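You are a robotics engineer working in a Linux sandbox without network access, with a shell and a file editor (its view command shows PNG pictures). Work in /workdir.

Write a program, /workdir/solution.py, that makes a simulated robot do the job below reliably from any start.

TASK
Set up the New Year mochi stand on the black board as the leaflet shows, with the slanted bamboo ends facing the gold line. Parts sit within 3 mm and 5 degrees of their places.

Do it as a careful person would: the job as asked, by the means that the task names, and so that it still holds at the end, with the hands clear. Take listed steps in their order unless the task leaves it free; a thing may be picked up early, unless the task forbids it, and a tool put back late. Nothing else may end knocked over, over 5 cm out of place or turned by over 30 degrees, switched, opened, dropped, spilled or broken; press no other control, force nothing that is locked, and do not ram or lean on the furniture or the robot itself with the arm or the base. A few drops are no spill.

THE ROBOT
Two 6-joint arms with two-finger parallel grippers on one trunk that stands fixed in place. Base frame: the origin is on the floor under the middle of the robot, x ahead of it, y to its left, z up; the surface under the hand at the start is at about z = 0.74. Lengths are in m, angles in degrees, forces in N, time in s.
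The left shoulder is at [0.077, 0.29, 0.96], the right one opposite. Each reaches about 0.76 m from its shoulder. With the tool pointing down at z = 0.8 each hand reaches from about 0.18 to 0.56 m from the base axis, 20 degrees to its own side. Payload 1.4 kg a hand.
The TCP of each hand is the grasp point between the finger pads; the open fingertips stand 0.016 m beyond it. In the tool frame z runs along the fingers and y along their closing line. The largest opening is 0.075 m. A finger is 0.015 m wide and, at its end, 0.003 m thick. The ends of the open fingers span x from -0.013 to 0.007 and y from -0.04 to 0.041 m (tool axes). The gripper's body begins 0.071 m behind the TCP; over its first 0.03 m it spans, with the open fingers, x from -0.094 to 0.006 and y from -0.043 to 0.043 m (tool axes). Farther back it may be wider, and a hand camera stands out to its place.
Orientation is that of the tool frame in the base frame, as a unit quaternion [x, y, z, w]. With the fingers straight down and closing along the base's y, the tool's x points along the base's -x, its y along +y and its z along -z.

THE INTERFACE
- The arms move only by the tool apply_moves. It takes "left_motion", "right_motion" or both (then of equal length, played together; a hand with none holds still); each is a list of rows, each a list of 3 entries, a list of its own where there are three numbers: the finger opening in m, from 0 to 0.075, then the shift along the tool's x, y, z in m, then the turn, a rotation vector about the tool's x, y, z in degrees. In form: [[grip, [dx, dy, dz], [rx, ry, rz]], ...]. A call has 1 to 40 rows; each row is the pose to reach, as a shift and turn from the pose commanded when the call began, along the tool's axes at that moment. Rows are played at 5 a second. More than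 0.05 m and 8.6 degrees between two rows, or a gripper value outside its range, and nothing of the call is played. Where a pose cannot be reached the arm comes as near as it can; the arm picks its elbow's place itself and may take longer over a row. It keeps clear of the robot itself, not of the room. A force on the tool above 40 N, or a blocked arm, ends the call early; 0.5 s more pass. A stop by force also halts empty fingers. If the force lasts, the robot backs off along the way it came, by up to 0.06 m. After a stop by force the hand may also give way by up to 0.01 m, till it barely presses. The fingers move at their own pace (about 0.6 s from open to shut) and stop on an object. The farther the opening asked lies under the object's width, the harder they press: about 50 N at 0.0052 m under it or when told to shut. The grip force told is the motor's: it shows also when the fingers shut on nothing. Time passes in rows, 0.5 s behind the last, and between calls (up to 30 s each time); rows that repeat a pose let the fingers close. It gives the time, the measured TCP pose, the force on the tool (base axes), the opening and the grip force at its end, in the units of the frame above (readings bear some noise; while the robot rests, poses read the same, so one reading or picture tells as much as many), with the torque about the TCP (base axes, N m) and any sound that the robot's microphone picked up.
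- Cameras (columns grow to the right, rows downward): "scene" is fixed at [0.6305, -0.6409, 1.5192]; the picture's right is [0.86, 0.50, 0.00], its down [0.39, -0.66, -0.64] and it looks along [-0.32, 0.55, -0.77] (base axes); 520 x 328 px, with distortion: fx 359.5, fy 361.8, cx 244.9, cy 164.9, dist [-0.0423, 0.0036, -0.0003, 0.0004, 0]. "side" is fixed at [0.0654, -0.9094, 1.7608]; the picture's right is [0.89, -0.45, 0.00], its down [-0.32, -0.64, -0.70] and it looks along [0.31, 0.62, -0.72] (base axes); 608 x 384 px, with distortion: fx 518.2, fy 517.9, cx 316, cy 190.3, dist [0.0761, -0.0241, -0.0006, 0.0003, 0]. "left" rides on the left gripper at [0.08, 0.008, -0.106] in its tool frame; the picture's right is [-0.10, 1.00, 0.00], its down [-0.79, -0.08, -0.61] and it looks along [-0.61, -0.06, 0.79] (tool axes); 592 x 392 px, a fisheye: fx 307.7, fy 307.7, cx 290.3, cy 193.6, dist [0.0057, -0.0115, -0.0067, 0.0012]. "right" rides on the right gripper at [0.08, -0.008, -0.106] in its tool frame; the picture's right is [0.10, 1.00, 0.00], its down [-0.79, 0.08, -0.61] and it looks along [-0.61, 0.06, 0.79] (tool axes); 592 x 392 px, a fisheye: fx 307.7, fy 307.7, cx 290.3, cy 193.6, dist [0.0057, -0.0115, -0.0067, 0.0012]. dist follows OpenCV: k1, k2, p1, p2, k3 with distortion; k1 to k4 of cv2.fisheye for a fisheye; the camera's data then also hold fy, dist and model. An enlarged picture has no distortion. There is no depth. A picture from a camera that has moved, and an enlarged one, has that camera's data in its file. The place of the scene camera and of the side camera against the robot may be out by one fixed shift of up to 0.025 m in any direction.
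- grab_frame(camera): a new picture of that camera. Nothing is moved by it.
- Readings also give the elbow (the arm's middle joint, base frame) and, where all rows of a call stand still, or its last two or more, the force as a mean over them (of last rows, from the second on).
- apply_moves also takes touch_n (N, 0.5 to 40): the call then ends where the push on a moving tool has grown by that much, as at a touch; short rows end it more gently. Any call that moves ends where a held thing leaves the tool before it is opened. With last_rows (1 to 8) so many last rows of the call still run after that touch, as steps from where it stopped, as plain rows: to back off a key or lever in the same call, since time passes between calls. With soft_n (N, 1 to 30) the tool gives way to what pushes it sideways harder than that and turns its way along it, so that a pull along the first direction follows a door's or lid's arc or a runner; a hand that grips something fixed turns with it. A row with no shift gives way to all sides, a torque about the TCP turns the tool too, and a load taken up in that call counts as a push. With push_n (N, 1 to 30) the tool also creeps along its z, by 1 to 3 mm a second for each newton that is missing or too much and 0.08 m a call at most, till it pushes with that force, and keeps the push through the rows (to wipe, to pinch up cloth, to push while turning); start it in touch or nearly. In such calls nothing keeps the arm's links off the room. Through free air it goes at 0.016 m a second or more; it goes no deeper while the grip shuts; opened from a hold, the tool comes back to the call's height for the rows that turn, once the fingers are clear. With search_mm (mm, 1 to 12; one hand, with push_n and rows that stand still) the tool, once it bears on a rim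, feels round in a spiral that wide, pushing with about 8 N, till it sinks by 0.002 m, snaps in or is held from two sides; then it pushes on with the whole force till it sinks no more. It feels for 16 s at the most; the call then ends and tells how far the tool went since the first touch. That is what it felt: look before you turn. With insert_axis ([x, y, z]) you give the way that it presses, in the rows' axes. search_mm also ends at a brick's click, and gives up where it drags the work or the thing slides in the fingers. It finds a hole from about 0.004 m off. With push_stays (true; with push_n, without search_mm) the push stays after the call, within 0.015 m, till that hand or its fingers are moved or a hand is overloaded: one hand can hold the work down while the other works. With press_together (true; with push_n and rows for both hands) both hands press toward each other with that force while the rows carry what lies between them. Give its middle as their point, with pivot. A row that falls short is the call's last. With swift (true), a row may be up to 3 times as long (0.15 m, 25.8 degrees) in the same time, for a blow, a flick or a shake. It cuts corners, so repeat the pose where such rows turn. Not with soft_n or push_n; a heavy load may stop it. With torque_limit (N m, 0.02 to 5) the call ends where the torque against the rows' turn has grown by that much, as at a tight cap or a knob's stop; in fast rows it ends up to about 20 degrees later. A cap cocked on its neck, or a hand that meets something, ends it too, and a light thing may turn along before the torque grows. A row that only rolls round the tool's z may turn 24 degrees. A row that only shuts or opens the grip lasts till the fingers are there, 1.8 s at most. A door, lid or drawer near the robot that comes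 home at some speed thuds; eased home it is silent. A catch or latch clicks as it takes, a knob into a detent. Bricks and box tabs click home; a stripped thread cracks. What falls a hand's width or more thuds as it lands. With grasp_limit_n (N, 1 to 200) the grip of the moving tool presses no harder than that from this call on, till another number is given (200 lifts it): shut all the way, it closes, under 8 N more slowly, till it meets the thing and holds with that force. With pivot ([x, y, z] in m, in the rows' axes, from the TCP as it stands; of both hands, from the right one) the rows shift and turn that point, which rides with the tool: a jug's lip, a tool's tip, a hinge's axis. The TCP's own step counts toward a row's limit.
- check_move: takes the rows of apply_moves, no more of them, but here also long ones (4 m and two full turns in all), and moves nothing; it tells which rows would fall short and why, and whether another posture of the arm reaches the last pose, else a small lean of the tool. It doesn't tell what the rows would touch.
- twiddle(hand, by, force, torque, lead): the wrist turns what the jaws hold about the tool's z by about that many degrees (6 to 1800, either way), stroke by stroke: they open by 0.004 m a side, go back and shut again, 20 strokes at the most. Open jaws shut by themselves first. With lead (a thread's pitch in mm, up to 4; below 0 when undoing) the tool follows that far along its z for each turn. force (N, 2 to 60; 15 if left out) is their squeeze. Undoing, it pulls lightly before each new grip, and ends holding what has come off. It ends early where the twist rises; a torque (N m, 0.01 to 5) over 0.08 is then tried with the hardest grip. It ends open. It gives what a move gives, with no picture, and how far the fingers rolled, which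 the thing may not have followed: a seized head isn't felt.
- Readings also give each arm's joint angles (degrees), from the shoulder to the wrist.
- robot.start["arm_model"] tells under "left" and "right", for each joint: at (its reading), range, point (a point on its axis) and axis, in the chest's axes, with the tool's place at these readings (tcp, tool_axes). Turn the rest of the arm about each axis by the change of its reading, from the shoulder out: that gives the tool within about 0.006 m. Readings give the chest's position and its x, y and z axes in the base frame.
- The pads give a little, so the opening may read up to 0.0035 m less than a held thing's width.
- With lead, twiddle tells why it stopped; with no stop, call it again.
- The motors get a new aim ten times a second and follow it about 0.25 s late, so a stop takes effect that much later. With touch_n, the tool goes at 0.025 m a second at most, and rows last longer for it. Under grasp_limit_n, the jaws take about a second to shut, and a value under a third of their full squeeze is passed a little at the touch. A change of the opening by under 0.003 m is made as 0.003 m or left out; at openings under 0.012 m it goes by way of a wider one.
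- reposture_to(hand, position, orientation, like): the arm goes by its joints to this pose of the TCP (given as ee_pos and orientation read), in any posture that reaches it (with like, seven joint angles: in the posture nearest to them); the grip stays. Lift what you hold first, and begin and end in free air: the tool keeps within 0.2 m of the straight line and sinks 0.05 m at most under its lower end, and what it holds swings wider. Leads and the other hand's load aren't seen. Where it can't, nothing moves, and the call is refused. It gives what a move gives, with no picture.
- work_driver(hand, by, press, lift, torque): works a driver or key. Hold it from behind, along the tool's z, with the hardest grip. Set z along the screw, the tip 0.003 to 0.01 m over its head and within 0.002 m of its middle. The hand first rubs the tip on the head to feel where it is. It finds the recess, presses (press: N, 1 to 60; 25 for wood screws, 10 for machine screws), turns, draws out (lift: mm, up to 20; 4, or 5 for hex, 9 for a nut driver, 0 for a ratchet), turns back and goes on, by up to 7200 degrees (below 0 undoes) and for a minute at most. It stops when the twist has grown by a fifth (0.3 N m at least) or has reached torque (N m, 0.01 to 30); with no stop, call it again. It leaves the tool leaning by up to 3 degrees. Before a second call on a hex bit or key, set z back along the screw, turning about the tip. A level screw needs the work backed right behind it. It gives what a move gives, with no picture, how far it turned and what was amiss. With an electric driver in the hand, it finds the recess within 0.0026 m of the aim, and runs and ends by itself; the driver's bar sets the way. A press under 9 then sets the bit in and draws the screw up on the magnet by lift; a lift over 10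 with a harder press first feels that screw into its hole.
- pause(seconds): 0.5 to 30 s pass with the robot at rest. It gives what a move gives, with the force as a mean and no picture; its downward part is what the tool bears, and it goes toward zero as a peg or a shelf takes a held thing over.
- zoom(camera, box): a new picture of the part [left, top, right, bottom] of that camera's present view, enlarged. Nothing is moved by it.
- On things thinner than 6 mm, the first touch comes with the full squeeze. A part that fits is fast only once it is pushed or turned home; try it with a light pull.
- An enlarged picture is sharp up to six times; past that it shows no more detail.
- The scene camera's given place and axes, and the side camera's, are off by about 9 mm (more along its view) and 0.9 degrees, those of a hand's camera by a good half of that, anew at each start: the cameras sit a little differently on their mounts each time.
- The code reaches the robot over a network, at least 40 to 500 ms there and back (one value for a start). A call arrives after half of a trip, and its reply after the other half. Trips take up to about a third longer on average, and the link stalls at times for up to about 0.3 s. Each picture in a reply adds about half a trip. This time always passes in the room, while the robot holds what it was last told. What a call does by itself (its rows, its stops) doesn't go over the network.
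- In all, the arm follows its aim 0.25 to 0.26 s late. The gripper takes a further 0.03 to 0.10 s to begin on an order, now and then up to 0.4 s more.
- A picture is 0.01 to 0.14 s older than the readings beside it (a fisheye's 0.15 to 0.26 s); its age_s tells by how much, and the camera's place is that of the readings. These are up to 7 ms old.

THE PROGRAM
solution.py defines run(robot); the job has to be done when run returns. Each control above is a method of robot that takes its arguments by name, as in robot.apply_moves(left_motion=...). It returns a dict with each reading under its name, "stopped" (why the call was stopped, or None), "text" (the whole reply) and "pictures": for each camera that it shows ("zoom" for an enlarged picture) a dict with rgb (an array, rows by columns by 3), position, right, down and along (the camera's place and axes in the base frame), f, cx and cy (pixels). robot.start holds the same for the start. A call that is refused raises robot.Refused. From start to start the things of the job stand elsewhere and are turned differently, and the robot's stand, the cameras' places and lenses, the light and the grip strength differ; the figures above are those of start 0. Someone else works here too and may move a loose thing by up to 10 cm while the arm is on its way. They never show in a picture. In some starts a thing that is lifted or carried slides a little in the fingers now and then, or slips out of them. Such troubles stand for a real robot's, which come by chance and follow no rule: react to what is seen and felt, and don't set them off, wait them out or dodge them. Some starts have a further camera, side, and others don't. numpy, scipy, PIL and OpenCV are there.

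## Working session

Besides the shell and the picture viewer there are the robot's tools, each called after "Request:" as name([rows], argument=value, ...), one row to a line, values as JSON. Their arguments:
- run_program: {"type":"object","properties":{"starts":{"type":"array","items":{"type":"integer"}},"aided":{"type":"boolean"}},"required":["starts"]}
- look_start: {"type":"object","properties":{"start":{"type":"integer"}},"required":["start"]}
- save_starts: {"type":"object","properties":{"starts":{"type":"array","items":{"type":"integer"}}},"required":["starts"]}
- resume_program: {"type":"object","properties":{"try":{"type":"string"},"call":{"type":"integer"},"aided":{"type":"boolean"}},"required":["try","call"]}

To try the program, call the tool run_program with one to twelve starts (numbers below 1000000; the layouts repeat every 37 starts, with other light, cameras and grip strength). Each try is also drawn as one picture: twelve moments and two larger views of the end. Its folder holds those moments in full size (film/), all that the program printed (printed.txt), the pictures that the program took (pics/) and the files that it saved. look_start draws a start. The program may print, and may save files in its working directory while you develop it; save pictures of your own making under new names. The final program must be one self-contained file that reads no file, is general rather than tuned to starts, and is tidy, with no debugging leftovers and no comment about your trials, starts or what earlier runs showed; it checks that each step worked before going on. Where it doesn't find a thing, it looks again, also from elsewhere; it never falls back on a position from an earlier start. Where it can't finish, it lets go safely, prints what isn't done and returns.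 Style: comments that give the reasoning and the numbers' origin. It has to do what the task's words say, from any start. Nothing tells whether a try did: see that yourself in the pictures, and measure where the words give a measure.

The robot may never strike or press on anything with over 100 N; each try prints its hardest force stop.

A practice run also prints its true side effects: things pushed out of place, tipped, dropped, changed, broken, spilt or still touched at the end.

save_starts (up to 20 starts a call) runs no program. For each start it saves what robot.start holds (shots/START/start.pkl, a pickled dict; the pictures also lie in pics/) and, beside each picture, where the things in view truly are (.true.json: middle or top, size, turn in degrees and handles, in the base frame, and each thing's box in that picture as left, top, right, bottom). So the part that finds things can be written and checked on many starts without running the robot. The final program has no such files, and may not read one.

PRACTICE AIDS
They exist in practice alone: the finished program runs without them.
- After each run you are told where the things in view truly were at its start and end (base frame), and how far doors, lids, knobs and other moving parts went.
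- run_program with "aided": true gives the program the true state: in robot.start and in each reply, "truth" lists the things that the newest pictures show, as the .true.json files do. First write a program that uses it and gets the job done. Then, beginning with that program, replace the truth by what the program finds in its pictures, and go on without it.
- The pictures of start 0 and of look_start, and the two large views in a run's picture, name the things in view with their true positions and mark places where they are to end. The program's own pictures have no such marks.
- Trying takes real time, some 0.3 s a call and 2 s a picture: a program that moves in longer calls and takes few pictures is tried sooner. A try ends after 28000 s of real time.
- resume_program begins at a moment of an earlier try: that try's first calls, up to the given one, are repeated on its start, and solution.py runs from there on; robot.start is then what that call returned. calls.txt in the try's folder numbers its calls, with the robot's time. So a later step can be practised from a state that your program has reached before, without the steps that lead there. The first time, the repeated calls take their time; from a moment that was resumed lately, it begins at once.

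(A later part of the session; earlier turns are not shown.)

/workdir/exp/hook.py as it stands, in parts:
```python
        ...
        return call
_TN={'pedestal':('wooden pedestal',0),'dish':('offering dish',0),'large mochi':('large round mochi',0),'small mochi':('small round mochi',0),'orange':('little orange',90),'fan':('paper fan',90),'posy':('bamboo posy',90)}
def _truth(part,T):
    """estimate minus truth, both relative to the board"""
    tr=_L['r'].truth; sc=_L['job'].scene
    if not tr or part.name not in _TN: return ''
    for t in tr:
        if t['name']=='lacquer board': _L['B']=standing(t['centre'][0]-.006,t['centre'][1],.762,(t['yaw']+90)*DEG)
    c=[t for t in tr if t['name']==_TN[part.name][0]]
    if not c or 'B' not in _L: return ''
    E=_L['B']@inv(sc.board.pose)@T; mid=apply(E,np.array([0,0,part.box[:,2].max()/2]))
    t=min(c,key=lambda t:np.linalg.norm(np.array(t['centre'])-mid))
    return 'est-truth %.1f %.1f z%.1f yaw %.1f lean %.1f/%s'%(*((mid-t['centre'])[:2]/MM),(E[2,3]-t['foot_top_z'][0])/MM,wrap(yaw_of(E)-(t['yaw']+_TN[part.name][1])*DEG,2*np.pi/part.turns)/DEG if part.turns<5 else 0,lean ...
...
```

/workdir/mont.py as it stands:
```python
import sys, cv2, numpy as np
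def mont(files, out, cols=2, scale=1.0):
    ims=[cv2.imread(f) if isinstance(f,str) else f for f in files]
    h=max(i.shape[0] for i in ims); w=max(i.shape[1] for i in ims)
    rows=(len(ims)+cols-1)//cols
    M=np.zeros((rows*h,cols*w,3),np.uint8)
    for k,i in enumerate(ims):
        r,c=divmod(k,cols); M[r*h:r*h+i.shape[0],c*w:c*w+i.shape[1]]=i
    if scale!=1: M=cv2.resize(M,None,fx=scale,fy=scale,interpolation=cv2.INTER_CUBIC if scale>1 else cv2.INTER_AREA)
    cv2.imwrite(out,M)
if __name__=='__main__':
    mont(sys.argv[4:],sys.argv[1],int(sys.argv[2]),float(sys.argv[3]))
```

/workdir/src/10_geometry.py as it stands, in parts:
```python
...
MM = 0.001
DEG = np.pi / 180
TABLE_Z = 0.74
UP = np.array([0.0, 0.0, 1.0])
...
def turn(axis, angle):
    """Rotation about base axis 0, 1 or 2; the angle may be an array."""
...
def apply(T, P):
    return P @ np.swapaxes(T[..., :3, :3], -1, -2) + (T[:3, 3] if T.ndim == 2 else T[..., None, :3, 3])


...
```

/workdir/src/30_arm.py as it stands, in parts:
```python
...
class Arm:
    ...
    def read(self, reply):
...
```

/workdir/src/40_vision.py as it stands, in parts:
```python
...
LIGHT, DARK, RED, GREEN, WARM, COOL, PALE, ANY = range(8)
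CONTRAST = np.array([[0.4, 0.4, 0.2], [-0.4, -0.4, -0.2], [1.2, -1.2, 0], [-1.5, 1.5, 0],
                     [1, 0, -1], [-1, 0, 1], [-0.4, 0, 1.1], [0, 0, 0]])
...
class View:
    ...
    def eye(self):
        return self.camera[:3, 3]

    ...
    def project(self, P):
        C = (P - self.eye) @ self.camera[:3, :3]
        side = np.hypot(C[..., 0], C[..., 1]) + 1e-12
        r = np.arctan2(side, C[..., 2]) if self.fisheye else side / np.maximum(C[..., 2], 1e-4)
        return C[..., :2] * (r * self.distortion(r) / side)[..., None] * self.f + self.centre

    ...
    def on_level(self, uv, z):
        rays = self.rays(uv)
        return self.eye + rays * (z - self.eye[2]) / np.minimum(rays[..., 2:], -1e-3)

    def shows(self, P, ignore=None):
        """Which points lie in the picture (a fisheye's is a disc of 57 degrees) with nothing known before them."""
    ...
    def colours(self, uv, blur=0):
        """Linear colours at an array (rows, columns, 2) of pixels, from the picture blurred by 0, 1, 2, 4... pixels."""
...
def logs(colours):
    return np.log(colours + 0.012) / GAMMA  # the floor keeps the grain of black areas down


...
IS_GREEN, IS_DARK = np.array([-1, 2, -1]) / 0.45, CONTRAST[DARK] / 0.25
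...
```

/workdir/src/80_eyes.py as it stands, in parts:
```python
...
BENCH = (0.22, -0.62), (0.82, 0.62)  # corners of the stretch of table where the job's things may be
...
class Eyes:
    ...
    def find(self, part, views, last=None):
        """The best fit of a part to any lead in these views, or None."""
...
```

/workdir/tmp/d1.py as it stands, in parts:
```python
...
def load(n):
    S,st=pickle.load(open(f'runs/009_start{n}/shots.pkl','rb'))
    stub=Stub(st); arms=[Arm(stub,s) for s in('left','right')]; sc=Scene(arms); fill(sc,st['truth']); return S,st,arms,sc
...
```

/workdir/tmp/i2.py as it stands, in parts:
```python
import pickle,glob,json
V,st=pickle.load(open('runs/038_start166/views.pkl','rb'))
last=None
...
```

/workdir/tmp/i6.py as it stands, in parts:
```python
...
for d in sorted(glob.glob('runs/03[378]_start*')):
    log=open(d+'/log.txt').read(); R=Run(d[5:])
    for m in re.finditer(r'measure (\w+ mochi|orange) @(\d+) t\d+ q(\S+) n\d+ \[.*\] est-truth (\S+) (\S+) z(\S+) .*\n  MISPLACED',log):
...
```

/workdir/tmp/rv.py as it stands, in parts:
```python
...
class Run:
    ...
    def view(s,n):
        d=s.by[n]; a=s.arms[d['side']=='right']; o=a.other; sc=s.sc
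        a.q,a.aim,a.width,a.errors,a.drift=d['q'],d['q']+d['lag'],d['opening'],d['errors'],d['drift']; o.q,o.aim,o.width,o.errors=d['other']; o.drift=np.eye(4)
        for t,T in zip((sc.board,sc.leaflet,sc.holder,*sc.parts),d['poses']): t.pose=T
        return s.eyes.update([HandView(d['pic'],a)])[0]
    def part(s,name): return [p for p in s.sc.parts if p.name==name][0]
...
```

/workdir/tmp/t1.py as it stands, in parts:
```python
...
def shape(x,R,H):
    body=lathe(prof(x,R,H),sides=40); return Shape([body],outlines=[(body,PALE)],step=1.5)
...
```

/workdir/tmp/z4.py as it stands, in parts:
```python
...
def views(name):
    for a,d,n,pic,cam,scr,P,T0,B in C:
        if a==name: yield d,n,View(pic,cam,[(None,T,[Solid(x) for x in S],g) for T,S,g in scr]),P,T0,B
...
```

View /workdir/tmp/a.png

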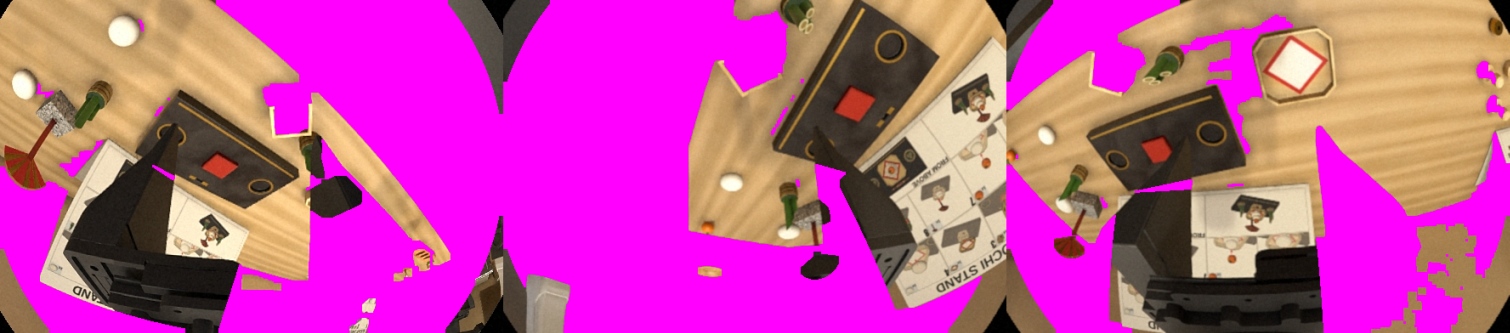

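```bash
cd /workdir && export PYTHONPATH=$PYTHONPATH:/workdir/tmp; cat dev.py | head -30; cat > tmp/i9.py <<'E'
# recall of the patches in the first surveys, by threshold
from rv import *
import glob
np.set_printoptions(precision=2,suppress=True,linewidth=200)
def pat(view, patch, level, thr):
    table = np.mgrid[0.3:0.62:0.02, -0.5:0.5:0.02, TABLE_Z:1].reshape(3, -1).T
    table = table[view.shows(table)]
    if not len(table): return [table]*len(thr)
    colour = (logs(view.blurred[0]) - np.median(logs(view.colours(view.project(table)[None], 2))[0], 0))@patch.colour
    if patch.colour is IS_DARK:
        v, u = np.nonzero(colour>1); colour[v, u] *= view.shows(view.on_level(np.c_[u, v], TABLE_Z - 0.01))
    out=[]
    for t in thr:
        mask=(colour>t).astype(np.uint8)
        if patch.colour is IS_DARK: mask = cv2.morphologyEx(mask, cv2.MORPH_OPEN, np.ones((3, 3)))
        size = 9 if patch.colour is IS_DARK or patch.height > 100 else 3
        _, _, stats, middles = cv2.connectedComponentsWithStats(cv2.morphologyEx(mask, cv2.MORPH_CLOSE, np.ones((size, size))))
        P = view.on_level(middles, level)
        areas = stats[:, cv2.CC_STAT_AREA] * (np.linalg.norm(P - view.eye, axis=1) / view.f[0] / MM) ** 2
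        P=P[(areas > patch.areas[0]) & (areas < patch.areas[1])]
        out.append(P[np.all((P[:, :2] > BENCH[0]) & (P[:, :2] < BENCH[1]), 1)])
    return out
thr=(1,1.6,2.4,3.4)
for d in sorted(glob.glob('runs/03[378]_start*')+glob.glob('runs/040_*')+glob.glob('runs/02[34]_*')):
    R=Run(d[5:]); first=[v['n'] for v in R.V][:9]
    ref=R.by[[v['n'] for v in R.V if v['poses'][3] is not None][0]]
    res=[]; cnt=np.zeros(len(thr))
    for n in first[:8]:
        dd=R.by[n]; dd['poses']=list(ref['poses']); T=dd['poses'][3]; dd['poses'][3]=None; dd['drift']=np.eye(4)
        dd['errors']=ref['errors'] if dd['side']==ref['side'] else ref['other'][3]
        dd['other']=dd['other'][:3]+(ref['other'][3] if dd['side']==ref['side'] else ref['errors'],)
        v=R.view(n); p=R.part('pedestal')
        if v.shows(apply(T,p.box)+.003*UP).mean()<.7 : continue
        P=pat(v,p.patch,.77,thr); cnt+=[len(x) for x in P]
        res.append(''.join('x' if len(x) and np.linalg.norm(x[:,:2]-T[:2,3],axis=1).min()<.016 else '.' for x in P))
    print(d[5:],T[:2,3],' '.join(res),cnt)
E
python3 tmp/i9.py
```

```text
import pickle,glob,sys,time,json,os
import numpy as np
np.set_printoptions(precision=3,suppress=True,linewidth=200)
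from mont import mont
for _f in sorted(glob.glob('/workdir/src/*.py')): exec(compile(open(_f).read(),_f,'exec'))
class Stub:
    Refused=ZeroDivisionError
    def __init__(s,start): s.start=start
def load_start(n): return pickle.load(open(f'/workdir/shots/{n}/start.pkl','rb'))
def draw(view,items,scale=2,rad=1.0):
    im=cv2.resize(np.ascontiguousarray(view.rgb[...,::-1]),None,fx=scale,fy=scale,interpolation=cv2.INTER_CUBIC)
    for shape,T in items:
        s=Sighting(view,shape,T,np.zeros((6,6)))
        if s.count<12: continue
        f,c=s.nearest()
        for uv,ok in zip(s.uv,(c>.3)&(np.abs(f)<1)):
            cv2.circle(im,tuple(np.round(((uv+.5)*scale-.5)*16).astype(int)),int(16*rad),(255,255,0) if ok else (255,0,255),-1,cv2.LINE_AA,4)
    return im
def crop(im,view,shape,T,scale=2,pad=25):
    uv=view.project(apply(T,shape.corners))*scale; a=np.maximum(uv.min(0)-pad,0).astype(int); b=(uv.max(0)+pad).astype(int)
    return im[a[1]:b[1],a[0]:b[0]]
def fitsize(im,n):
    k=n/max(im.shape[:2]); return cv2.resize(im,None,fx=k,fy=k,interpolation=cv2.INTER_AREA if k<1 else cv2.INTER_CUBIC)
023_start0 [0.49 0.24] xx.. xx.. xxx. .... xx.. xx.. [20. 14. 10.  6.]
023_start16 [0.55 0.34] .... xx.. xx.. xx.. .... .... [13.  9.  8.  4.]
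023_start18 [0.39 0.17] xx.. xxx. xxx. xxx. [7. 6. 7. 6.]
023_start2 [0.41 0.22] xx.. xx.. xx.. xx.. xx.. [11.  7.  8.  5.]
023_start3 [0.4  0.43] xxx. xx.. .... xxx. [7. 6. 7. 3.]
023_start5 [0.41 0.  ] xx.. xx.. xxx. xxx. .... .x.. xxx. .... [14.  7. 12.  8.]
023_start8 [0.32 0.11] .xxx xxx. xxx. [12.  7.  5.  6.]
023_start9 [0.34 0.33] xxx. xx.. .... .... [11. 10.  7.  3.]
024_start1 [0.38 0.03] .... xxxx ..xx ..x. .... xxx. xxxx [ 8.  8.  9. 10.]
024_start10 [0.38 0.19] xx.. xx.. .x.. .x.. xx.. [13. 11.  9.  7.]
024_start11 [0.37 0.41] xx.. xx.. .... ..x. [9. 9. 8. 7.]
024_start12 [0.36 0.05] x... .xx. xxxx xxxx [5. 5. 6. 7.]
024_start4 [0.34 0.11] xx.. .xxx xxx. xxx. [15.  7.  7.  6.]
024_start5 [0.41 0.  ] .... .x.. xxx. xxx. .... .x.. xxx. .... [13.  7. 10.  7.]
024_start6 [0.67 0.28] .... x... .... .... .... .... .... [12.  8.  5.  6.]
024_start7 [0.45 0.33] .... xxx. xxx. .... .... [13. 13.  9.  6.]
033_start11 [0.37 0.41] xx.. xx.. ..x. ..x. [9. 9. 8. 7.]
033_start13 [0.31 0.28] xxx. xxx. .xx. [9. 5. 8. 7.]
033_start14 [ 0.31 -0.1 ] xx.. xxx. .xx. .xx. [15. 10.  9.  7.]
033_start15 [0.43 0.07] .x.. xxx. xxxx xxx. xx.. xx.. [17.  8. 11.  7.]
033_start17 [0.54 0.36] .... .xx. xx.. xxx. .... .... [9. 6. 8. 5.]
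033_start19 [0.33 0.24] xxxx xxx. .... .... [ 8.  7. 11. 10.]
033_start6 [0.67 0.28] .... xx.. .... .... .... .... .... [13.  8.  4.  7.]
033_start7 [0.45 0.33] .... xxx. xx.. .... ..x. [14. 13. 10.  5.]
037_start148 [0.49 0.24] xx.. xx.. xxx. .... .... x... [19. 10. 10.  3.]
037_start149 [0.38 0.03] .... ..xx ..x. xxx. xxxx [6. 6. 9. 9.]
037_start150 [0.41 0.22] xx.. xx.. xx.. .x.. xx.. [15.  8.  9.  3.]
037_start151 [0.4  0.42] xxx. xx.. .... xx.. [8. 6. 6. 5.]
037_start152 [0.34 0.11] xx.. ..xx xx.. xxx. [10.  7.  9.  9.]
037_start153 [0.41 0.01] xx.. .x.. xx.. xx.. .... .... xxx. .... [10.  9. 11.  7.]
037_start156 [0.32 0.11] .xxx xxx. xxx. [10.  7.  5.  6.]
037_start157 [0.34 0.33] xxx. xxx. .... .... [15.  7.  8.  7.]
038_start155 [0.45 0.33] .... xxx. xxx. .... .... [15.  8.  6.  7.]
038_start158 [0.38 0.19] xx.. xx.. .x.. .x.. xx.. [10.  9.  8.  5.]
038_start159 [0.38 0.41] xx.. xxx. .... ..x. [ 8. 11. 10.  7.]
038_start160 [0.36 0.05] xx.. .xx. xxxx [3. 3. 5. 6.]
038_start161 [0.31 0.28] xxx. xxx. xxx. [8. 5. 8. 8.]
038_start163 [0.42 0.07] xxx. xxx. xxxx .xxx xxx. xxx. [13. 12.  7.  5.]
038_start164 [0.55 0.34] .... xx.. xx.. xx.. .... ..x. [13. 10.  9.  4.]
038_start166 [0.39 0.17] x.x. .xx. xxx. xxx. [7. 7. 7. 6.]
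040_start154 [0.67 0.28] .... x... .... .... .... .... .... [10.  9.  4. 10.]
040_start160 [0.36 0.05] xx.. .xx. xxxx [4. 5. 7. 7.]
040_start162 [ 0.31 -0.1 ] xxx. xxx. .xx. xxx. [13.  7.  8.  7.]
040_start165 [0.54 0.36] .... .xx. x... .... .... .... [7. 7. 7. 6.]
040_start166 [0.39 0.17] x.x. .xx. xxx. xxx. [6. 6. 7. 5.]
040_start167 [0.33 0.24] xxxx xxx. ..x. .... [6. 6. 7. 4.]
040_start187 [0.41 0.22] xx.. xx.. xx.. xx.. xx.. [8. 6. 7. 3.]
040_start189 [0.34 0.11] xx.. ..xx xxx. xxx. [11.  6.  7.  6.]
```

```bash
cd /workdir && export PYTHONPATH=$PYTHONPATH:/workdir/tmp; sed -n 1,135p src/40_vision.py
```

```text
# ---------------------------------------------------------------- pictures, and fitting a shape's edges to them

# How the logarithm of (red, green, blue) changes from outside an edge to inside it. Ratios of
# colours don't change with the light, the exposure or the camera's colour cast.
LIGHT, DARK, RED, GREEN, WARM, COOL, PALE, ANY = range(8)
CONTRAST = np.array([[0.4, 0.4, 0.2], [-0.4, -0.4, -0.2], [1.2, -1.2, 0], [-1.5, 1.5, 0],
                     [1, 0, -1], [-1, 0, 1], [-0.4, 0, 1.1], [0, 0, 0]])
GAMMA = 1.7  # with this, blurred edges lie where they should


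class View:
    """A picture with its lens, the camera's pose, and the things that may stand in the way."""

    def __init__(self, picture, camera, screens=()):
        self.rgb = np.asarray(picture["rgb"])
        self.camera, self.screens = camera, list(screens)
        self.f = np.array([picture["f"], picture.get("fy", picture["f"])])
        self.centre = np.array([picture["cx"], picture["cy"]])
        self.dist = np.r_[picture.get("dist", []), np.zeros(5)][:5]
        self.fisheye = picture.get("model") == "fisheye"
        self.blurred = {0: (self.rgb.astype(np.float32) / 255) ** GAMMA}

    @property
    def eye(self):
        return self.camera[:3, 3]

    def distortion(self, r):
        k = self.dist
        return np.polyval([k[3], k[2], k[1], k[0], 1] if self.fisheye else [k[4], k[1], k[0], 1], np.minimum(r * r, 2))

    def project(self, P):
        C = (P - self.eye) @ self.camera[:3, :3]
        side = np.hypot(C[..., 0], C[..., 1]) + 1e-12
        r = np.arctan2(side, C[..., 2]) if self.fisheye else side / np.maximum(C[..., 2], 1e-4)
        return C[..., :2] * (r * self.distortion(r) / side)[..., None] * self.f + self.centre

    def rays(self, uv):
        xy = (uv - self.centre) / self.f
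        r = seen = np.linalg.norm(xy, axis=-1, keepdims=True)
        for _ in range(6):
            r = seen / self.distortion(r)
        angle = r if self.fisheye else np.arctan(r)
        return np.concatenate([unit(xy) * np.sin(angle), np.cos(angle)], -1) @ self.camera[:3, :3].T

    def on_level(self, uv, z):
        rays = self.rays(uv)
        return self.eye + rays * (z - self.eye[2]) / np.minimum(rays[..., 2:], -1e-3)

    def shows(self, P, ignore=None):
        """Which points lie in the picture (a fisheye's is a disc of 57 degrees) with nothing known before them."""
        uv, size = self.project(P), self.rgb.shape[1::-1]
        shown = np.all((uv > 3) & (uv < np.array(size) - 4), -1)
        shown &= unit(P - self.eye) @ self.camera[:3, 2] > np.cos(57 * DEG)
        for owner, T, solids, grow in self.screens:
            if owner is not ignore and shown.any():
                back = inv(T)
                for solid in solids:
                    shown[shown] = ~solid.hides(apply(back, self.eye), apply(back, P[shown]), grow)
        return shown

    def colours(self, uv, blur=0):
        """Linear colours at an array (rows, columns, 2) of pixels, from the picture blurred by 0, 1, 2, 4... pixels."""
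        level = 0 if blur < 0.7 else 2 ** int(round(np.log2(max(blur, 1))))
        if level not in self.blurred:
            self.blurred[level] = cv2.GaussianBlur(self.blurred[0], None, level)
        return cv2.remap(self.blurred[level], uv.astype(np.float32), None, cv2.INTER_LINEAR,
                         borderMode=cv2.BORDER_REPLICATE)


def logs(colours):
    return np.log(colours + 0.012) / GAMMA  # the floor keeps the grain of black areas down


def edge_points(a, b, outward, kind, step):
    """Points one step apart along the lines from a to b; each row: place, direction, outward direction, kind."""
    lengths = np.linalg.norm(b - a, axis=1)
    ends = np.cumsum(lengths)
    along = np.arange(step / 2, lengths.sum(), step)
    i = np.searchsorted(ends, along)
    direction = unit(b - a)[i]
    return np.c_[b[i] - direction * (ends[i] - along)[:, None], direction, outward[i], np.full(len(i), kind)]


def figure(corners, kind, step=2, hollow=False):
    """The border of a flat convex figure, given in mm; the kind tells how its inside (or, if hollow, its outside) looks."""
    a = np.asarray(corners, float) * MM
    b = np.roll(a, -1, 0)
    away, along = a - a.mean(0), unit(b - a)
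    outward = unit(away - along * (away * along).sum(1)[:, None])
    return edge_points(a, b, -outward if hollow else outward, kind, step * MM)


def rectangle(x, y, z):
    return [(x[0], y[0], z), (x[1], y[0], z), (x[1], y[1], z), (x[0], y[1], z)]


def ellipse(centre, u, v, sides=48):
    angles = np.arange(sides)[:, None] * 2 * np.pi / sides
    return centre + np.cos(angles) * u + np.sin(angles) * v


class Shape:
    """What a thing looks like: painted or sharp edges, bodies whose outlines show, and the solids it is made of."""

    def __init__(self, solids, marks=(), outlines=(), step=2):
        self.solids, self.outlines, self.step = solids, outlines, step * MM
        self.marks = np.vstack([np.zeros((0, 10)), *marks])
        self.corners = np.vstack([solid.points for solid in solids])

    def edges(self, view, T):
        """The edge points that the view should show if the shape stands at T, and what share that is of all."""
        eye = apply(inv(T), view.eye)
        E = np.vstack([self.marks[:0]] + [edge_points(*body.outline(eye), kind, self.step) for body, kind in self.outlines])
        E = E[(E[:, 2] > self.corners[:, 2].min() + 0.1 * MM) | (E[:, 8] > -0.2)]  # a foot is lost in its shadow
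        if np.linalg.norm(eye) / view.f[0] > 0.3 * MM:
            E = E[(E[:, 9] != PALE) | (E[:, 8] > -0.05)]  # and so is a white underside, unless much enlarged
        E = np.vstack([self.marks, E])
        for solid in self.solids:
            E = E[~solid.hides(eye, E[:, :3], -0.15 * MM)]
        E = np.c_[apply(T, E[:, :3]), E[:, 3:6] @ T[:3, :3].T, E[:, 6:9] @ T[:3, :3].T, E[:, 9]]
        shown = view.shows(E[:, :3], self)
        return E[shown], shown.sum() / max(len(E), 1)


class Sighting:
    """The picture's profiles across a shape's expected edges, and how the edges would shift with its pose."""
    TAPS = np.arange(-16, 17)

    def __init__(self, view, shape, T, reach, seat=np.eye(4)):
        E, self.share = shape.edges(view, T @ seat)
        P, self.kind = E[:, :3], E[:, 9].astype(int)
        self.uv = view.project(P)
        shift = np.stack([view.project(P + d) - self.uv for d in np.eye(3) * 1e-5], -1) * 1e5
```

```bash
cd /workdir && sed -n 135,245p src/40_vision.py
```

```text
        shift = np.stack([view.project(P + d) - self.uv for d in np.eye(3) * 1e-5], -1) * 1e5
        along = unit(np.einsum("nij,nj->ni", shift, E[:, 3:6]))
        across = along[:, ::-1] * [-1, 1]
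        self.across = across * np.sign(np.einsum("ni,nij,nj->n", across, shift, E[:, 6:9]) + 1e-9)[:, None]
        gain = np.einsum("ni,nij->nj", self.across, shift)
        self.count = len(E)
        if self.count < 12:
            return
        # Offsets count in pixels, or in the shapes' own accuracy of 0.35 mm where a pixel is finer than that.
        grain = max(1, 0.35 * MM * np.linalg.norm(gain, axis=1).mean())
        self.J = np.c_[gain, np.cross(P - T[:3, 3], gain)] / grain
        self.step = max(0.5, 2.5 * np.sqrt(np.mean(np.sum((self.J @ reach) ** 2, 1))) / 14)
        pitch = self.step * grain
        taps = self.uv[:, None] + self.TAPS[:, None] * pitch * self.across[:, None]
        self.profile = sum(view.colours(taps + k * pitch * 2 * along[:, None], 0.7 * pitch) for k in (-1, 0, 1)) / 3
        change = self.slope(logs(self.profile))
        wanted = np.einsum("ntc,nc->nt", change, CONTRAST[self.kind])
        other = np.linalg.norm(change, axis=2) * np.where(self.kind >= PALE, 0.6, 0.12)[:, None]
        self.strength = np.maximum(wanted, other)  # an edge of another kind counts too, but far less

    @staticmethod
    def slope(values):
        return values[:, :-4] + values[:, 1:-3] / 2 - values[:, 3:-1] / 2 - values[:, 4:]

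    def vote(self, nudges):
        """How well each nudge of the pose lays the edges on changes of the right kind."""
        merit = self.strength / (self.strength + 0.25)
        taps = np.clip(np.rint(self.J @ nudges.T / self.step).astype(int) + 14, 0, 28)
        return np.take_along_axis(merit, taps, 1).mean(0)

    def nearest(self):
        """For each point: the offset of the best edge near it, in pixels, and how clear that edge is (0 to 1)."""
        s, rows = self.strength, np.arange(self.count)
        peak = np.zeros(s.shape, bool)
        peak[:, 2:-2] = (s[:, 2:-2] >= s[:, 1:-3]) & (s[:, 2:-2] > s[:, 3:-1])
        rank = peak * np.sqrt(s) * np.exp(-(self.TAPS[2:-2] / 8.0) ** 2)
        j = np.clip(rank.argmax(1), 2, 26)
        clear = np.clip(s[rows, j] * peak[rows, j] / 0.15 - 0.2, 0, 1)
        # The logarithm draws an edge toward its dark side, so its exact place comes from the linear colours.
        change = self.slope(self.profile)
        linear = np.einsum("ntc,nc->nt", change, change[rows, j])
        for _ in range(2):
            j = np.clip(j + np.argmax([linear[rows, j + k] for k in (-1, 0, 1)], 0) - 1, 1, 27)
        a, b, c = (linear[rows, j + k] for k in (-1, 0, 1))
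        return (j - 14 + np.clip((a - c) / np.minimum(2 * (a - 2 * b + c), -1e-12), -1, 1)) * self.step, clear


Fit = collections.namedtuple("Fit", "pose information quality count share")
TRIALS = np.random.default_rng(0).normal(size=(1500, 6)) * np.linspace(0, 1.3, 1500)[:, None] ** 0.3


def fit(views, shape, T, spread, riders=()):
    """The shape's pose, from a guess that is off by about the spread. Riders are further shapes, with their poses on it.
    Votes over random nudges find the right edges; robust least squares then lays the shape on them.
    The quality is the share of the expected edge points that have a clear edge within a pixel."""
    guess, prior, reach = T, inv(spread @ spread.T), spread.copy()
    fine_rounds = 0
    while fine_rounds < 3:
        sightings = [Sighting(view, member, T, reach, seat) for view in views for member, seat in [(shape, np.eye(4)), *riders]]
        sightings = [s for s in sightings if s.count >= 12]
        if not sightings:
            return Fit(T, np.zeros((6, 6)), 0.0, 0, 0.0)
        if max(s.step for s in sightings) > 0.5:
            nudges = TRIALS @ reach.T
            strayed = (offset(T, guess) + nudges) @ inv(spread).T
            votes = np.average([s.vote(nudges) for s in sightings], 0, [s.count for s in sightings])
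            votes -= 0.002 * np.sum(strayed ** 2, 1)
            T = nudged(T, nudges[np.argsort(votes)[-5:]].mean(0))
        else:
            J, d = np.vstack([s.J for s in sightings]), np.zeros(6)
            found, clear = np.hstack([s.nearest() for s in sightings])
            for scale in (3, 2, 1.4, 1, 1)[2 * (fine_rounds > 0):]:
                weight = clear / (1 + ((found - J @ d) / scale) ** 2) ** 2
                information = J.T @ (J * weight[:, None])
                trust = max(1, len(J) / 60) * prior  # neighbouring points err together, so only some 60 count
                d = np.linalg.solve(information + trust, J.T @ (weight * found) - trust @ offset(T, guess))
            T, fine_rounds = nudged(T, d), fine_rounds + 1
        reach *= 0.5
    return Fit(T, information, np.mean(clear * (np.abs(found - J @ d) < 1)), len(J), max(s.share for s in sightings))


def spread(across, up, lean, yaw):
    """Uncertainty of a pose, from mm and degrees: each column is a nudge by which it is likely to be off."""
    return np.diag([across * MM, across * MM, up * MM, lean * DEG, lean * DEG, yaw * DEG])


def spread_about(T, frame, shifts, turns):
    """The same for a pose that shifts along the axes of another frame, and turns about them."""
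    axes = frame[:3, :3]
    return np.block([[axes * shifts * MM, np.cross(axes.T, (T - frame)[:3, 3]).T * turns * DEG],
                     [np.zeros((3, 3)), axes * turns * DEG]])


def climb(views, shape, T, spread, riders=()):
    """Fits again from each result for as long as that helps, which carries a poor guess farther."""
    best = fit(views, shape, T, spread, riders)
    for _ in range(3):
        found = best if best.quality > 0.85 else fit(views, shape, best.pose, spread, riders)
        if found.quality < best.quality + 0.02:
            break
        best = found
    return best


# A patch of colour that gives a thing away: weights that make its colour, as against the table's,
# exceed 1; its height over the thing's foot in mm; and the least and most area it shows, in mm squared.
Patch = collections.namedtuple("Patch", "colour height areas")
IS_RED, IS_WHITE, IS_ORANGE = CONTRAST[RED] / 0.55, CONTRAST[PALE] / 0.55, CONTRAST[WARM] / 0.33
IS_GREEN, IS_DARK = np.array([-1, 2, -1]) / 0.45, CONTRAST[DARK] / 0.25
```

```bash
cd /workdir && export PYTHONPATH=$PYTHONPATH:/workdir/tmp; sed -n '/^def pedestal_shape/,/^def /p' src/50_shapes.py; cat > tmp/i10.py <<'E'
from rv import *
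import glob
np.set_printoptions(precision=2,suppress=True,linewidth=200)
def rims(view, level, half=26):
    """leads by the pale square rim"""
    grid=np.mgrid[BENCH[0][0]:BENCH[1][0]:1.5*MM, BENCH[0][1]:BENCH[1][1]:1.5*MM, level:level+1e-9].transpose(1,2,3,0)[:,:,0]
    light=logs(view.colours(view.project(grid)))@CONTRAST[LIGHT]
    ridge=light-cv2.morphologyEx(light.astype(np.float32),cv2.MORPH_OPEN,np.ones((5,5)))
    ridge=cv2.dilate((ridge/(ridge+.15)).astype(np.float32),np.ones((2,2)))
    best=[]
    for yaw in range(0,90,6):
        sides=[]
        for k in range(4):
            K=np.zeros((61,61),np.float32); R=turn(2,(yaw+90*k)*DEG)[:2,:2]
            for s in np.linspace(-half,half,30):
                i,j=np.rint(R@[half,s]/1.5).astype(int)+30; K[i,j]+=1/30
            sides.append(cv2.filter2D(ridge,-1,K))
        best.append(np.min(sides,0))
    best=np.array(best); S=best.max(0)
    peaks=np.argwhere((S==cv2.dilate(S,np.ones((21,21))))&(S>.2))
    P=np.array([[*grid[i,j],S[i,j]] for i,j in peaks]).reshape(-1,4)
    P=P[view.shows(P[:,:3])]
    return P[np.argsort(-P[:,3])]
t0=time.time(); nv=0
for d in sorted(glob.glob('runs/03[378]_start*')+glob.glob('runs/040_*'))[::2]+['runs/024_start6','runs/040_start154']:
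    R=Run(d[5:]); first=[v['n'] for v in R.V][:9]
    ref=R.by[[v['n'] for v in R.V if v['poses'][3] is not None][0]]
    res=[]
    for n in first[:8]:
        dd=R.by[n]; dd['poses']=list(ref['poses']); T=dd['poses'][3]; dd['poses'][3]=None; dd['drift']=np.eye(4)
        dd['errors']=ref['errors'] if dd['side']==ref['side'] else ref['other'][3]
        dd['other']=dd['other'][:3]+(ref['other'][3] if dd['side']==ref['side'] else ref['errors'],)
        v=R.view(n); p=R.part('pedestal')
        if v.shows(apply(T,p.box)+.003*UP).mean()<.7 : continue
        P=rims(v,TABLE_Z+p.box[:,2].max()); nv+=1
        hit=np.linalg.norm(P[:,:2]-T[:2,3],axis=1)<.012
        res.append('%d/%d:%.2f'%(hit.argmax()+1,len(P),P[hit.argmax(),3]) if hit.any() else '-/%d'%len(P))
    print(d[5:],T[:2,3],' '.join(res))
print((time.time()-t0)/nv)
E
python3 tmp/i10.py
```

```text
def pedestal_shape():
    section = (28, 0), (28, 48), (24.4, 48), (23.05, 47.2), (23.05, 0)
    walls = [Solid(MM * wall) for wall in quarters([(x, s * x, z) for s in (1, -1) for x, z in section])]
    marks = [figure(square(28, 48), LIGHT), figure(square(23.05, 47.2), LIGHT, hollow=True)]
    marks += [figure(dot, RED, 1.5) for dot in quarters(ellipse([28.2, 0, 24], [0, 9.1, 0], [0, 0, 9.1]))]
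    marks += [stroke(a, b, a * [1, 1, 0], ANY) for a, b in quarters([(28, 28, 2), (28, 28, 46)])]
    return Shape(walls, marks)


def dish_shape():
033_start11 [0.37 0.41] 1/36:0.60 1/58:0.49 2/14:0.28 1/9:0.28
033_start14 [ 0.31 -0.1 ] 1/26:0.68 1/19:0.67 1/11:0.59 1/19:0.67
033_start17 [0.54 0.36] 17/18:0.21 9/21:0.29 1/16:0.49 1/20:0.54 -/8 -/7
033_start6 [0.67 0.28] -/35 1/29:0.56 1/34:0.54 64/72:0.22 -/11 -/9 -/10
037_start148 [0.49 0.24] 1/9:0.52 1/8:0.55 1/14:0.53 1/27:0.35 5/8:0.27 4/7:0.24
037_start150 [0.41 0.22] 1/20:0.49 1/10:0.49 1/33:0.59 1/15:0.42 1/11:0.40
037_start152 [0.34 0.11] 1/28:0.58 1/45:0.50 1/8:0.55 1/6:0.51
037_start156 [0.32 0.11] 1/51:0.56 1/6:0.53 1/10:0.49
038_start155 [0.45 0.33] 1/10:0.41 1/7:0.60 1/24:0.58 10/25:0.27 16/34:0.26
038_start159 [0.38 0.41] 1/35:0.59 1/74:0.61 1/27:0.59 1/55:0.56
038_start161 [0.31 0.28] 1/3:0.34 1/7:0.46 1/36:0.51
038_start164 [0.55 0.34] -/11 1/14:0.53 1/24:0.62 1/23:0.60 4/25:0.42 2/39:0.48
040_start154 [0.67 0.28] -/6 1/7:0.40 1/10:0.41 -/7 -/5 7/9:0.23 -/7
040_start162 [ 0.31 -0.1 ] 1/23:0.63 1/74:0.63 1/48:0.51 1/79:0.66
040_start166 [0.39 0.17] 1/17:0.61 1/28:0.52 1/25:0.46 1/31:0.42
040_start187 [0.41 0.22] 1/2:0.32 1/3:0.36 1/5:0.47 4/13:0.31 8/11:0.24
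024_start6 [0.67 0.28] -/33 1/31:0.56 1/31:0.54 56/72:0.22 -/9 -/9 -/8
040_start154 [0.67 0.28] -/6 1/7:0.40 1/10:0.41 -/7 -/5 7/9:0.23 -/7
0.8792530809129987
```

```bash
cd /workdir && export PYTHONPATH=$PYTHONPATH:/workdir/tmp; cat > tmp/i11.py <<'E'
import pickle,sys,re,glob
import numpy as np
for d in sys.argv[1:]:
    V,st=pickle.load(open(d+'/views.pkl','rb')); B=None; last={}; out=[]
    plans={int(m.group(2)):m.group(1)[:3]+m.group(3)[0] for m in re.finditer(r'PLAN ([\w ]+) @(\d+) t\d+ (\w+)',open(d+'/log.txt').read())}
    for v in V:
        for k in sorted(plans):
            if k<v['n']: out.append('|'+plans.pop(k))
        if v['pic']['rgb'].shape[0]!=392: continue
        for t in v['truth'] or []:
            if t['name']=='lacquer board': B=np.array(t['centre'][:2])-(.006,0)
        for t in v['truth'] or []:
            k={'large round mochi':('L',.825),'small round mochi':('S',.846),'little orange':('O',.868)}.get(t['name'])
            if k and B is not None and abs(t['centre'][2]-k[1])<.0011:
                o=tuple(np.rint((np.array(t['centre'][:2])-B)*1e3).astype(int))
                if max(map(abs,o))<12 and last.get(k[0])!=o: last[k[0]]=o; out.append('%s%d,%d'%(k[0],*o))
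    s=' '.join(out); s=s[s.find('|lar'):]; s=re.sub(r'( \|(fan|pos)\w)+',' |..',s); print(d[5:].replace('_start',':'),s)
E
python3 tmp/i11.py runs/040_* runs/038_* runs/037_*
```

```text
040:154 |larr L3,0 |larl L1,0 |smar S1,-2 |smal S1,-1 |orar O0,1 |oral S0,-2 L1,-1 S0,-3 O1,-1 |..
040:160 |larr L1,1 |smal S1,-1 |oral O1,-1 |..
040:162 r
040:165 |larr L1,0 |smar L1,1 S1,0 |orar
040:166 |larr L-1,-1 |smal S-1,-1 |oral O0,1 |orar S-1,0 O-1,1 |..
040:167 |larl L2,1 |larl |smal S0,0 |oral O-1,-1 |..
040:187 |larr L0,-1 |larr L1,-2 |larr L-2,0 |larr L0,-2 |larr L0,0 |smar S-1,0 |orar O-1,0 |..
040:189 |larr L1,0 |smar S0,0 |orar |orar O0,1 |..
038:155 |larr L-3,-1 |larr L1,1 |smar S-2,-2 |smar S0,0 |orar O-1,1 |..
038:158 |larr L-1,-1 |smar S0,-2 |orar O-1,0 |orar O0,-2 |.. O-1,-2 |..
038:159 |larr L1,-1 |smar S0,1 |orar O0,1 |..
038:160 |larr L1,2 |larl L1,0 |smal |smar S1,0 |smal S-1,0 |oral O0,-2 |oral O0,0 |..
038:161 |larr L-1,0 |smar S0,-2 |smar S1,1 |smar S-4,2 |smar S-1,-1 |orar O-1,-1 |..
038:163 |larr L1,-1 |smar S1,-1 |orar O-1,-1 |..
038:164 |larr L0,0 |smar S0,0 |orar O0,-1 |..
038:166 |larr L0,2 |larl L-4,0 |larl L-1,1 |smal S-1,-2 |smal L1,1 S-4,4 |smal L2,4 S-5,8 |smal S-5,3 |smal L3,3 S-4,2 |smal L1,-2 S-6,0 |smal L0,-3 S-4,1 |oral O2,-1 |oral O0,0 |..
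037:148 |larr |larr L1,-1 |smar S1,-1 |orar S0,-1 O0,-1 |..
037:149 |larr L-1,1 |smar S-1,0 |oral O-1,-1 |..
037:150 |larr |larr |larl
037:151 |larr L1,1 |smar L1,2 S1,1 |orar O2,1 |oral O1,0 |oral L1,1 O0,-1 |.. L1,2
037:152 |larr L-1,0 |smar S-1,-2 |orar O0,0 |orar S-2,0 O0,-2 |..
037:153 |larr L1,0 |smar S2,0 |orar O-2,0 |orar O1,-1 |..
037:156 |larr L1,0 |smar S0,0 |orar O1,0 |..
037:157 |larr L1,0 |smar S1,0 |orar O0,-1 |..
```

```bash
cd /workdir; wc -l src/*.py; cat src/80_eyes.py
```

```text
   183 src/10_geometry.py
    75 src/20_kinematics.py
   222 src/30_arm.py
   262 src/40_vision.py
   282 src/50_shapes.py
    44 src/60_calibration.py
   381 src/70_planning.py
   170 src/80_eyes.py
   548 src/90_job.py
  2167 total


# ---------------------------------------------------------------- looking

BOARD_Z = TABLE_Z + 0.022
BENCH = (0.22, -0.62), (0.82, 0.62)  # corners of the stretch of table where the job's things may be
GOOD = 0.6  # right fits have a quality of 0.7 to 1, wrong ones seldom over 0.5


class HandView(View):
    """A hand camera's picture, kept with the arm's readings so that it can be placed anew after a calibration."""

    def __init__(self, picture, arm):
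        super().__init__(picture, None)
        self.arm, self.q, self.lag, self.opening = arm, arm.q, arm.aim - arm.q, arm.width
        self.other_arm = arm_bodies(arm.other, arm.other.joints(), arm.other.width, [LINK_RADIUS] * 3)

    def tool(self):
        return self.arm.tool(self.q + self.arm.slack(self.q, self.lag, self.arm.errors))


class Eyes:
    """Finds the things in the hand cameras' pictures. The fixed cameras are too far off and miss parts of the table."""

    def __init__(self, robot, scene):
        self.robot, self.scene = robot, scene
        self.calibration = Calibration(scene.arms)

    def update(self, views):
        """Places the views, and what may hide things in them, by what is now known."""
        for view in views:
            view.camera = view.tool() @ view.arm.seat()
            view.screens = [(None, *body, 2 * MM) for body in hand_bodies(view.tool(), view.opening)[:-1]]
            view.screens += [(thing.shape, thing.pose, thing.shape.solids, 1.5 * MM) for thing in self.scene.things()]
            view.screens += [(None, *body, 5 * MM) for body in view.other_arm]
        return views

    def whole(self, arm):
        return self.update([HandView(self.robot.grab_frame(camera=arm.side)["pictures"][arm.side], arm)])[0]

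    def close_up(self, view, points):
        """An enlarged picture round these points; it shows finer detail than the whole one."""
        uv, size = view.project(points), np.array(view.rgb.shape[1::-1])
        half = min(max(0.6 * np.ptp(uv, axis=0).max(), 50), size[1] / 2 - 1)
        middle = np.clip((uv.min(0) + uv.max(0)) / 2, half, size - half)
        reply = self.robot.zoom(camera=view.arm.side, box=[int(c) for c in (*(middle - half), *(middle + half))])
        return self.update([HandView(reply["pictures"]["zoom"], view.arm)])[0]

    def calibrate(self, views):
        """From the first pictures: each camera's seat on its hand, the board's place and the arms' errors."""
        board = self.scene.board
        for arm in self.scene.arms:
            own = [view for view in views if view.arm is arm]
            for view in own:
                view.camera, view.screens = arm.seat(), []
            found = climb(own, fingers_shape(), np.eye(4), spread(5, 5, 0.5, 0.5))
            if found.quality > GOOD and not arm.load:
                self.calibration.tips[arm] = apply(inv(arm.seat()) @ found.pose, FINGERTIPS)
        # At first a camera's direction is off by up to 7 degrees, so each view is searched by itself.
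        for rough in True, False:
            self.calibration.records, seen = {arm: [] for arm in self.scene.arms}, []
            for view in self.update(views):
                if rough:
                    spots = self.spots(view, board.patch, BOARD_Z + board.patch.height * MM)
                    guesses = [standing(x, y, BOARD_Z, yaw * DEG) for yaw in (0, -15, 15, -30, 30) for x, y, _ in spots]
                for T in guesses if rough else [board.pose]:
                    found = climb([view], board.shape, T, spread(10, 12, 3.5, 3.5) if rough else spread(3, 3, 1, 1))
                    if found.quality > 0.8 and found.count > 150:
                        self.calibration.add(view, found)
                        seen.append(found.pose)
                        break
            if not all(self.calibration.records.values()):
                return False
            board.pose = self.calibration.solve(standing(*seen[0][:2, 3], BOARD_Z, yaw_of(seen[0])))
        return True

    @staticmethod
    def spots(view, patch, level):
        P = patches(view, patch, level)
        return P[np.all((P[:, :2] > BENCH[0]) & (P[:, :2] < BENCH[1]), 1)]

    def find_leaflet(self, views, last_look):
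        """It stands behind the board, 0.2 to 0.3 m from the red block. It matters only as something to keep off,
        so if it doesn't show even at the last look, the hands keep off the nearest of these places."""
        leaflet, board = self.scene.leaflet, self.scene.board
        fits = [climb(self.update(views), leaflet.shape, board.pose @ standing(0.24, y, TABLE_Z - BOARD_Z), spread(25, 3, 1, 5))
                for y in (0, -0.07, 0.07)]
        found = max(fits, key=lambda f: f.quality)
        if found.quality > 0.45:
            leaflet.pose = standing(*found.pose[:2, 3], TABLE_Z, yaw_of(found.pose))
        elif last_look:
            leaflet.pose = board.pose @ standing(0.2, 0, TABLE_Z - BOARD_Z)

    def leads(self, part, view, last):
        """Stacks of poses worth trying for a part, one for each patch of its colour. At first it stands on the table,
        the fan facing the robot in its holder. A lost one may lie in any way, on the board or on the stack too; and as
        its patch may not stand out there, a grid round the place where it was last, and its own places, are tried as well."""
        scene, is_fan = self.scene, part is self.scene.fan
        stacks = [IN_HOLDER @ pose(turn(2, np.arange(-60, 61, 30) * DEG)) if is_fan else part.rests(0)]
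        levels, others = [TABLE_Z], scene.bodies([part, scene.holder] if is_fan else [part])
        if part.lost:
            stacks += [part.rests(lean) for lean in part.leans]
            levels += [BOARD_Z + other.places[0, 2, 3] for other in scene.parts[:5]]
        for rests, level in itertools.product(stacks, levels):
            feet = self.spots(view, part.patch, level + apply(rests[0], part.patch.height * MM * UP)[2])
            if last is not None and rests is stacks[0]:
                feet = np.vstack([feet, last + np.mgrid[-2:3, -2:3, :1].reshape(3, -1).T * 0.015])
            for x, y, _ in feet:
                below, above = distances(np.array([[(x, y, level + z)] for z in (-2 * MM, 12 * MM)]), 0, others).min(1)
                if below < 6 * MM < above and (last is None or np.hypot(x - last[0], y - last[1]) < 0.2):
                    yield standing(x, y, level) @ rests
        if part.lost:
            yield from (T @ part.rests(0) for T in scene.free_places(part)[::part.turns])

    def find(self, part, views, last=None):
        """The best fit of a part to any lead in these views, or None."""
        tries = [(np.linalg.norm(guesses[0, :3, 3] - view.eye), view, guesses)
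                 for view in self.update(views) for guesses in self.leads(part, view, last)]
        best, merit = None, GOOD - 0.25
        for distance, view, guesses in sorted(tries, key=lambda attempt: attempt[0]):
            handicap = 0.3 * distance  # far off, even a wrong shape comes within a pixel
            if 0.95 - handicap > merit:
                lean, pivot = 7 if part.lost else 0.7, pose(p=apply(guesses[0], part.patch.height * MM * UP))
                fits = [fit([view], part.shape, T, spread_about(T, pivot, (6, 6, 1.5), (lean, lean, 12))) for T in guesses]
                T = max(fits, key=sureness).pose
                found = fit([view], part.shape, T, spread_about(T, pivot, (4, 4, 1), (lean / 2, lean / 2, 8)))
                if sureness(found) - handicap > merit and self.scene.vacant(part, found.pose):
                    best, merit = found, sureness(found) - handicap
        return best

    def see_board(self, view):
        """Learns from the board in this view and makes the arm's pose agree with it. Tells whether the board showed.
        The pedestal and the dish hide much of it, so once they sit in their places their own edges count with it."""
        arm, board = view.arm, self.scene.board
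        riders = [(part.shape, inv(board.pose) @ part.pose) for part in self.scene.parts[:2] if part.done]
        found = climb([view], board.shape, board.pose, spread(3, 3, 0.7, 0.7), riders)
        if found.quality < GOOD or found.count < 60:
            return False
        if riders:  # they sit only within a millimetre of where they are thought to be, so the board has the last word
            alone = fit([view], board.shape, found.pose, spread(1, 1, 0.3, 0.3))
            found = alone if alone.quality > 0.7 and alone.count > 100 else found
        in_camera = inv(view.camera) @ found.pose
        if found.quality > 0.8 and found.count > 200:
            self.calibration.add(view, found)
            change = self.calibration.solve(board.pose) @ inv(board.pose)
            for thing in self.scene.things():
                thing.pose = change @ thing.pose
        arm.drift = np.eye(4)
        arm.drift = board.pose @ inv(view.tool() @ arm.seat() @ in_camera)
        self.update([view])
        return True

    def measure(self, part, views, spread, guesses=None):
        """Fits a part near its known pose, or the best of some guesses, in enlarged pictures. None if it isn't there."""
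        guesses = [part.pose] if guesses is None else guesses
        closes = [self.close_up(view, np.vstack([apply(T, part.box) for T in guesses])) for view in views]
        riders = [(self.scene.holder.shape, inv(IN_HOLDER))] if part is self.scene.fan and self.scene.in_holder() else []
        fits = [climb(closes, part.shape, T, spread, riders) for T in guesses]
        found = fit(closes, part.shape, max(fits, key=sureness).pose, spread / 2, riders)
        if found.quality <= GOOD - 0.1:
            return None
        if part is self.scene.fan:
            return self.scene.footed(found.pose)
        T = part.alike(found.pose, part.pose)
        return self.scene.bedded(part, T, views[0].eye) if part.soft and len(views) == 1 and not self.scene.hand_with(part) else T


def sureness(found):
    """A fit's quality, less an allowance for chance where only a part of the thing shows."""
    return found.quality - 0.4 * (1 - found.share)
```

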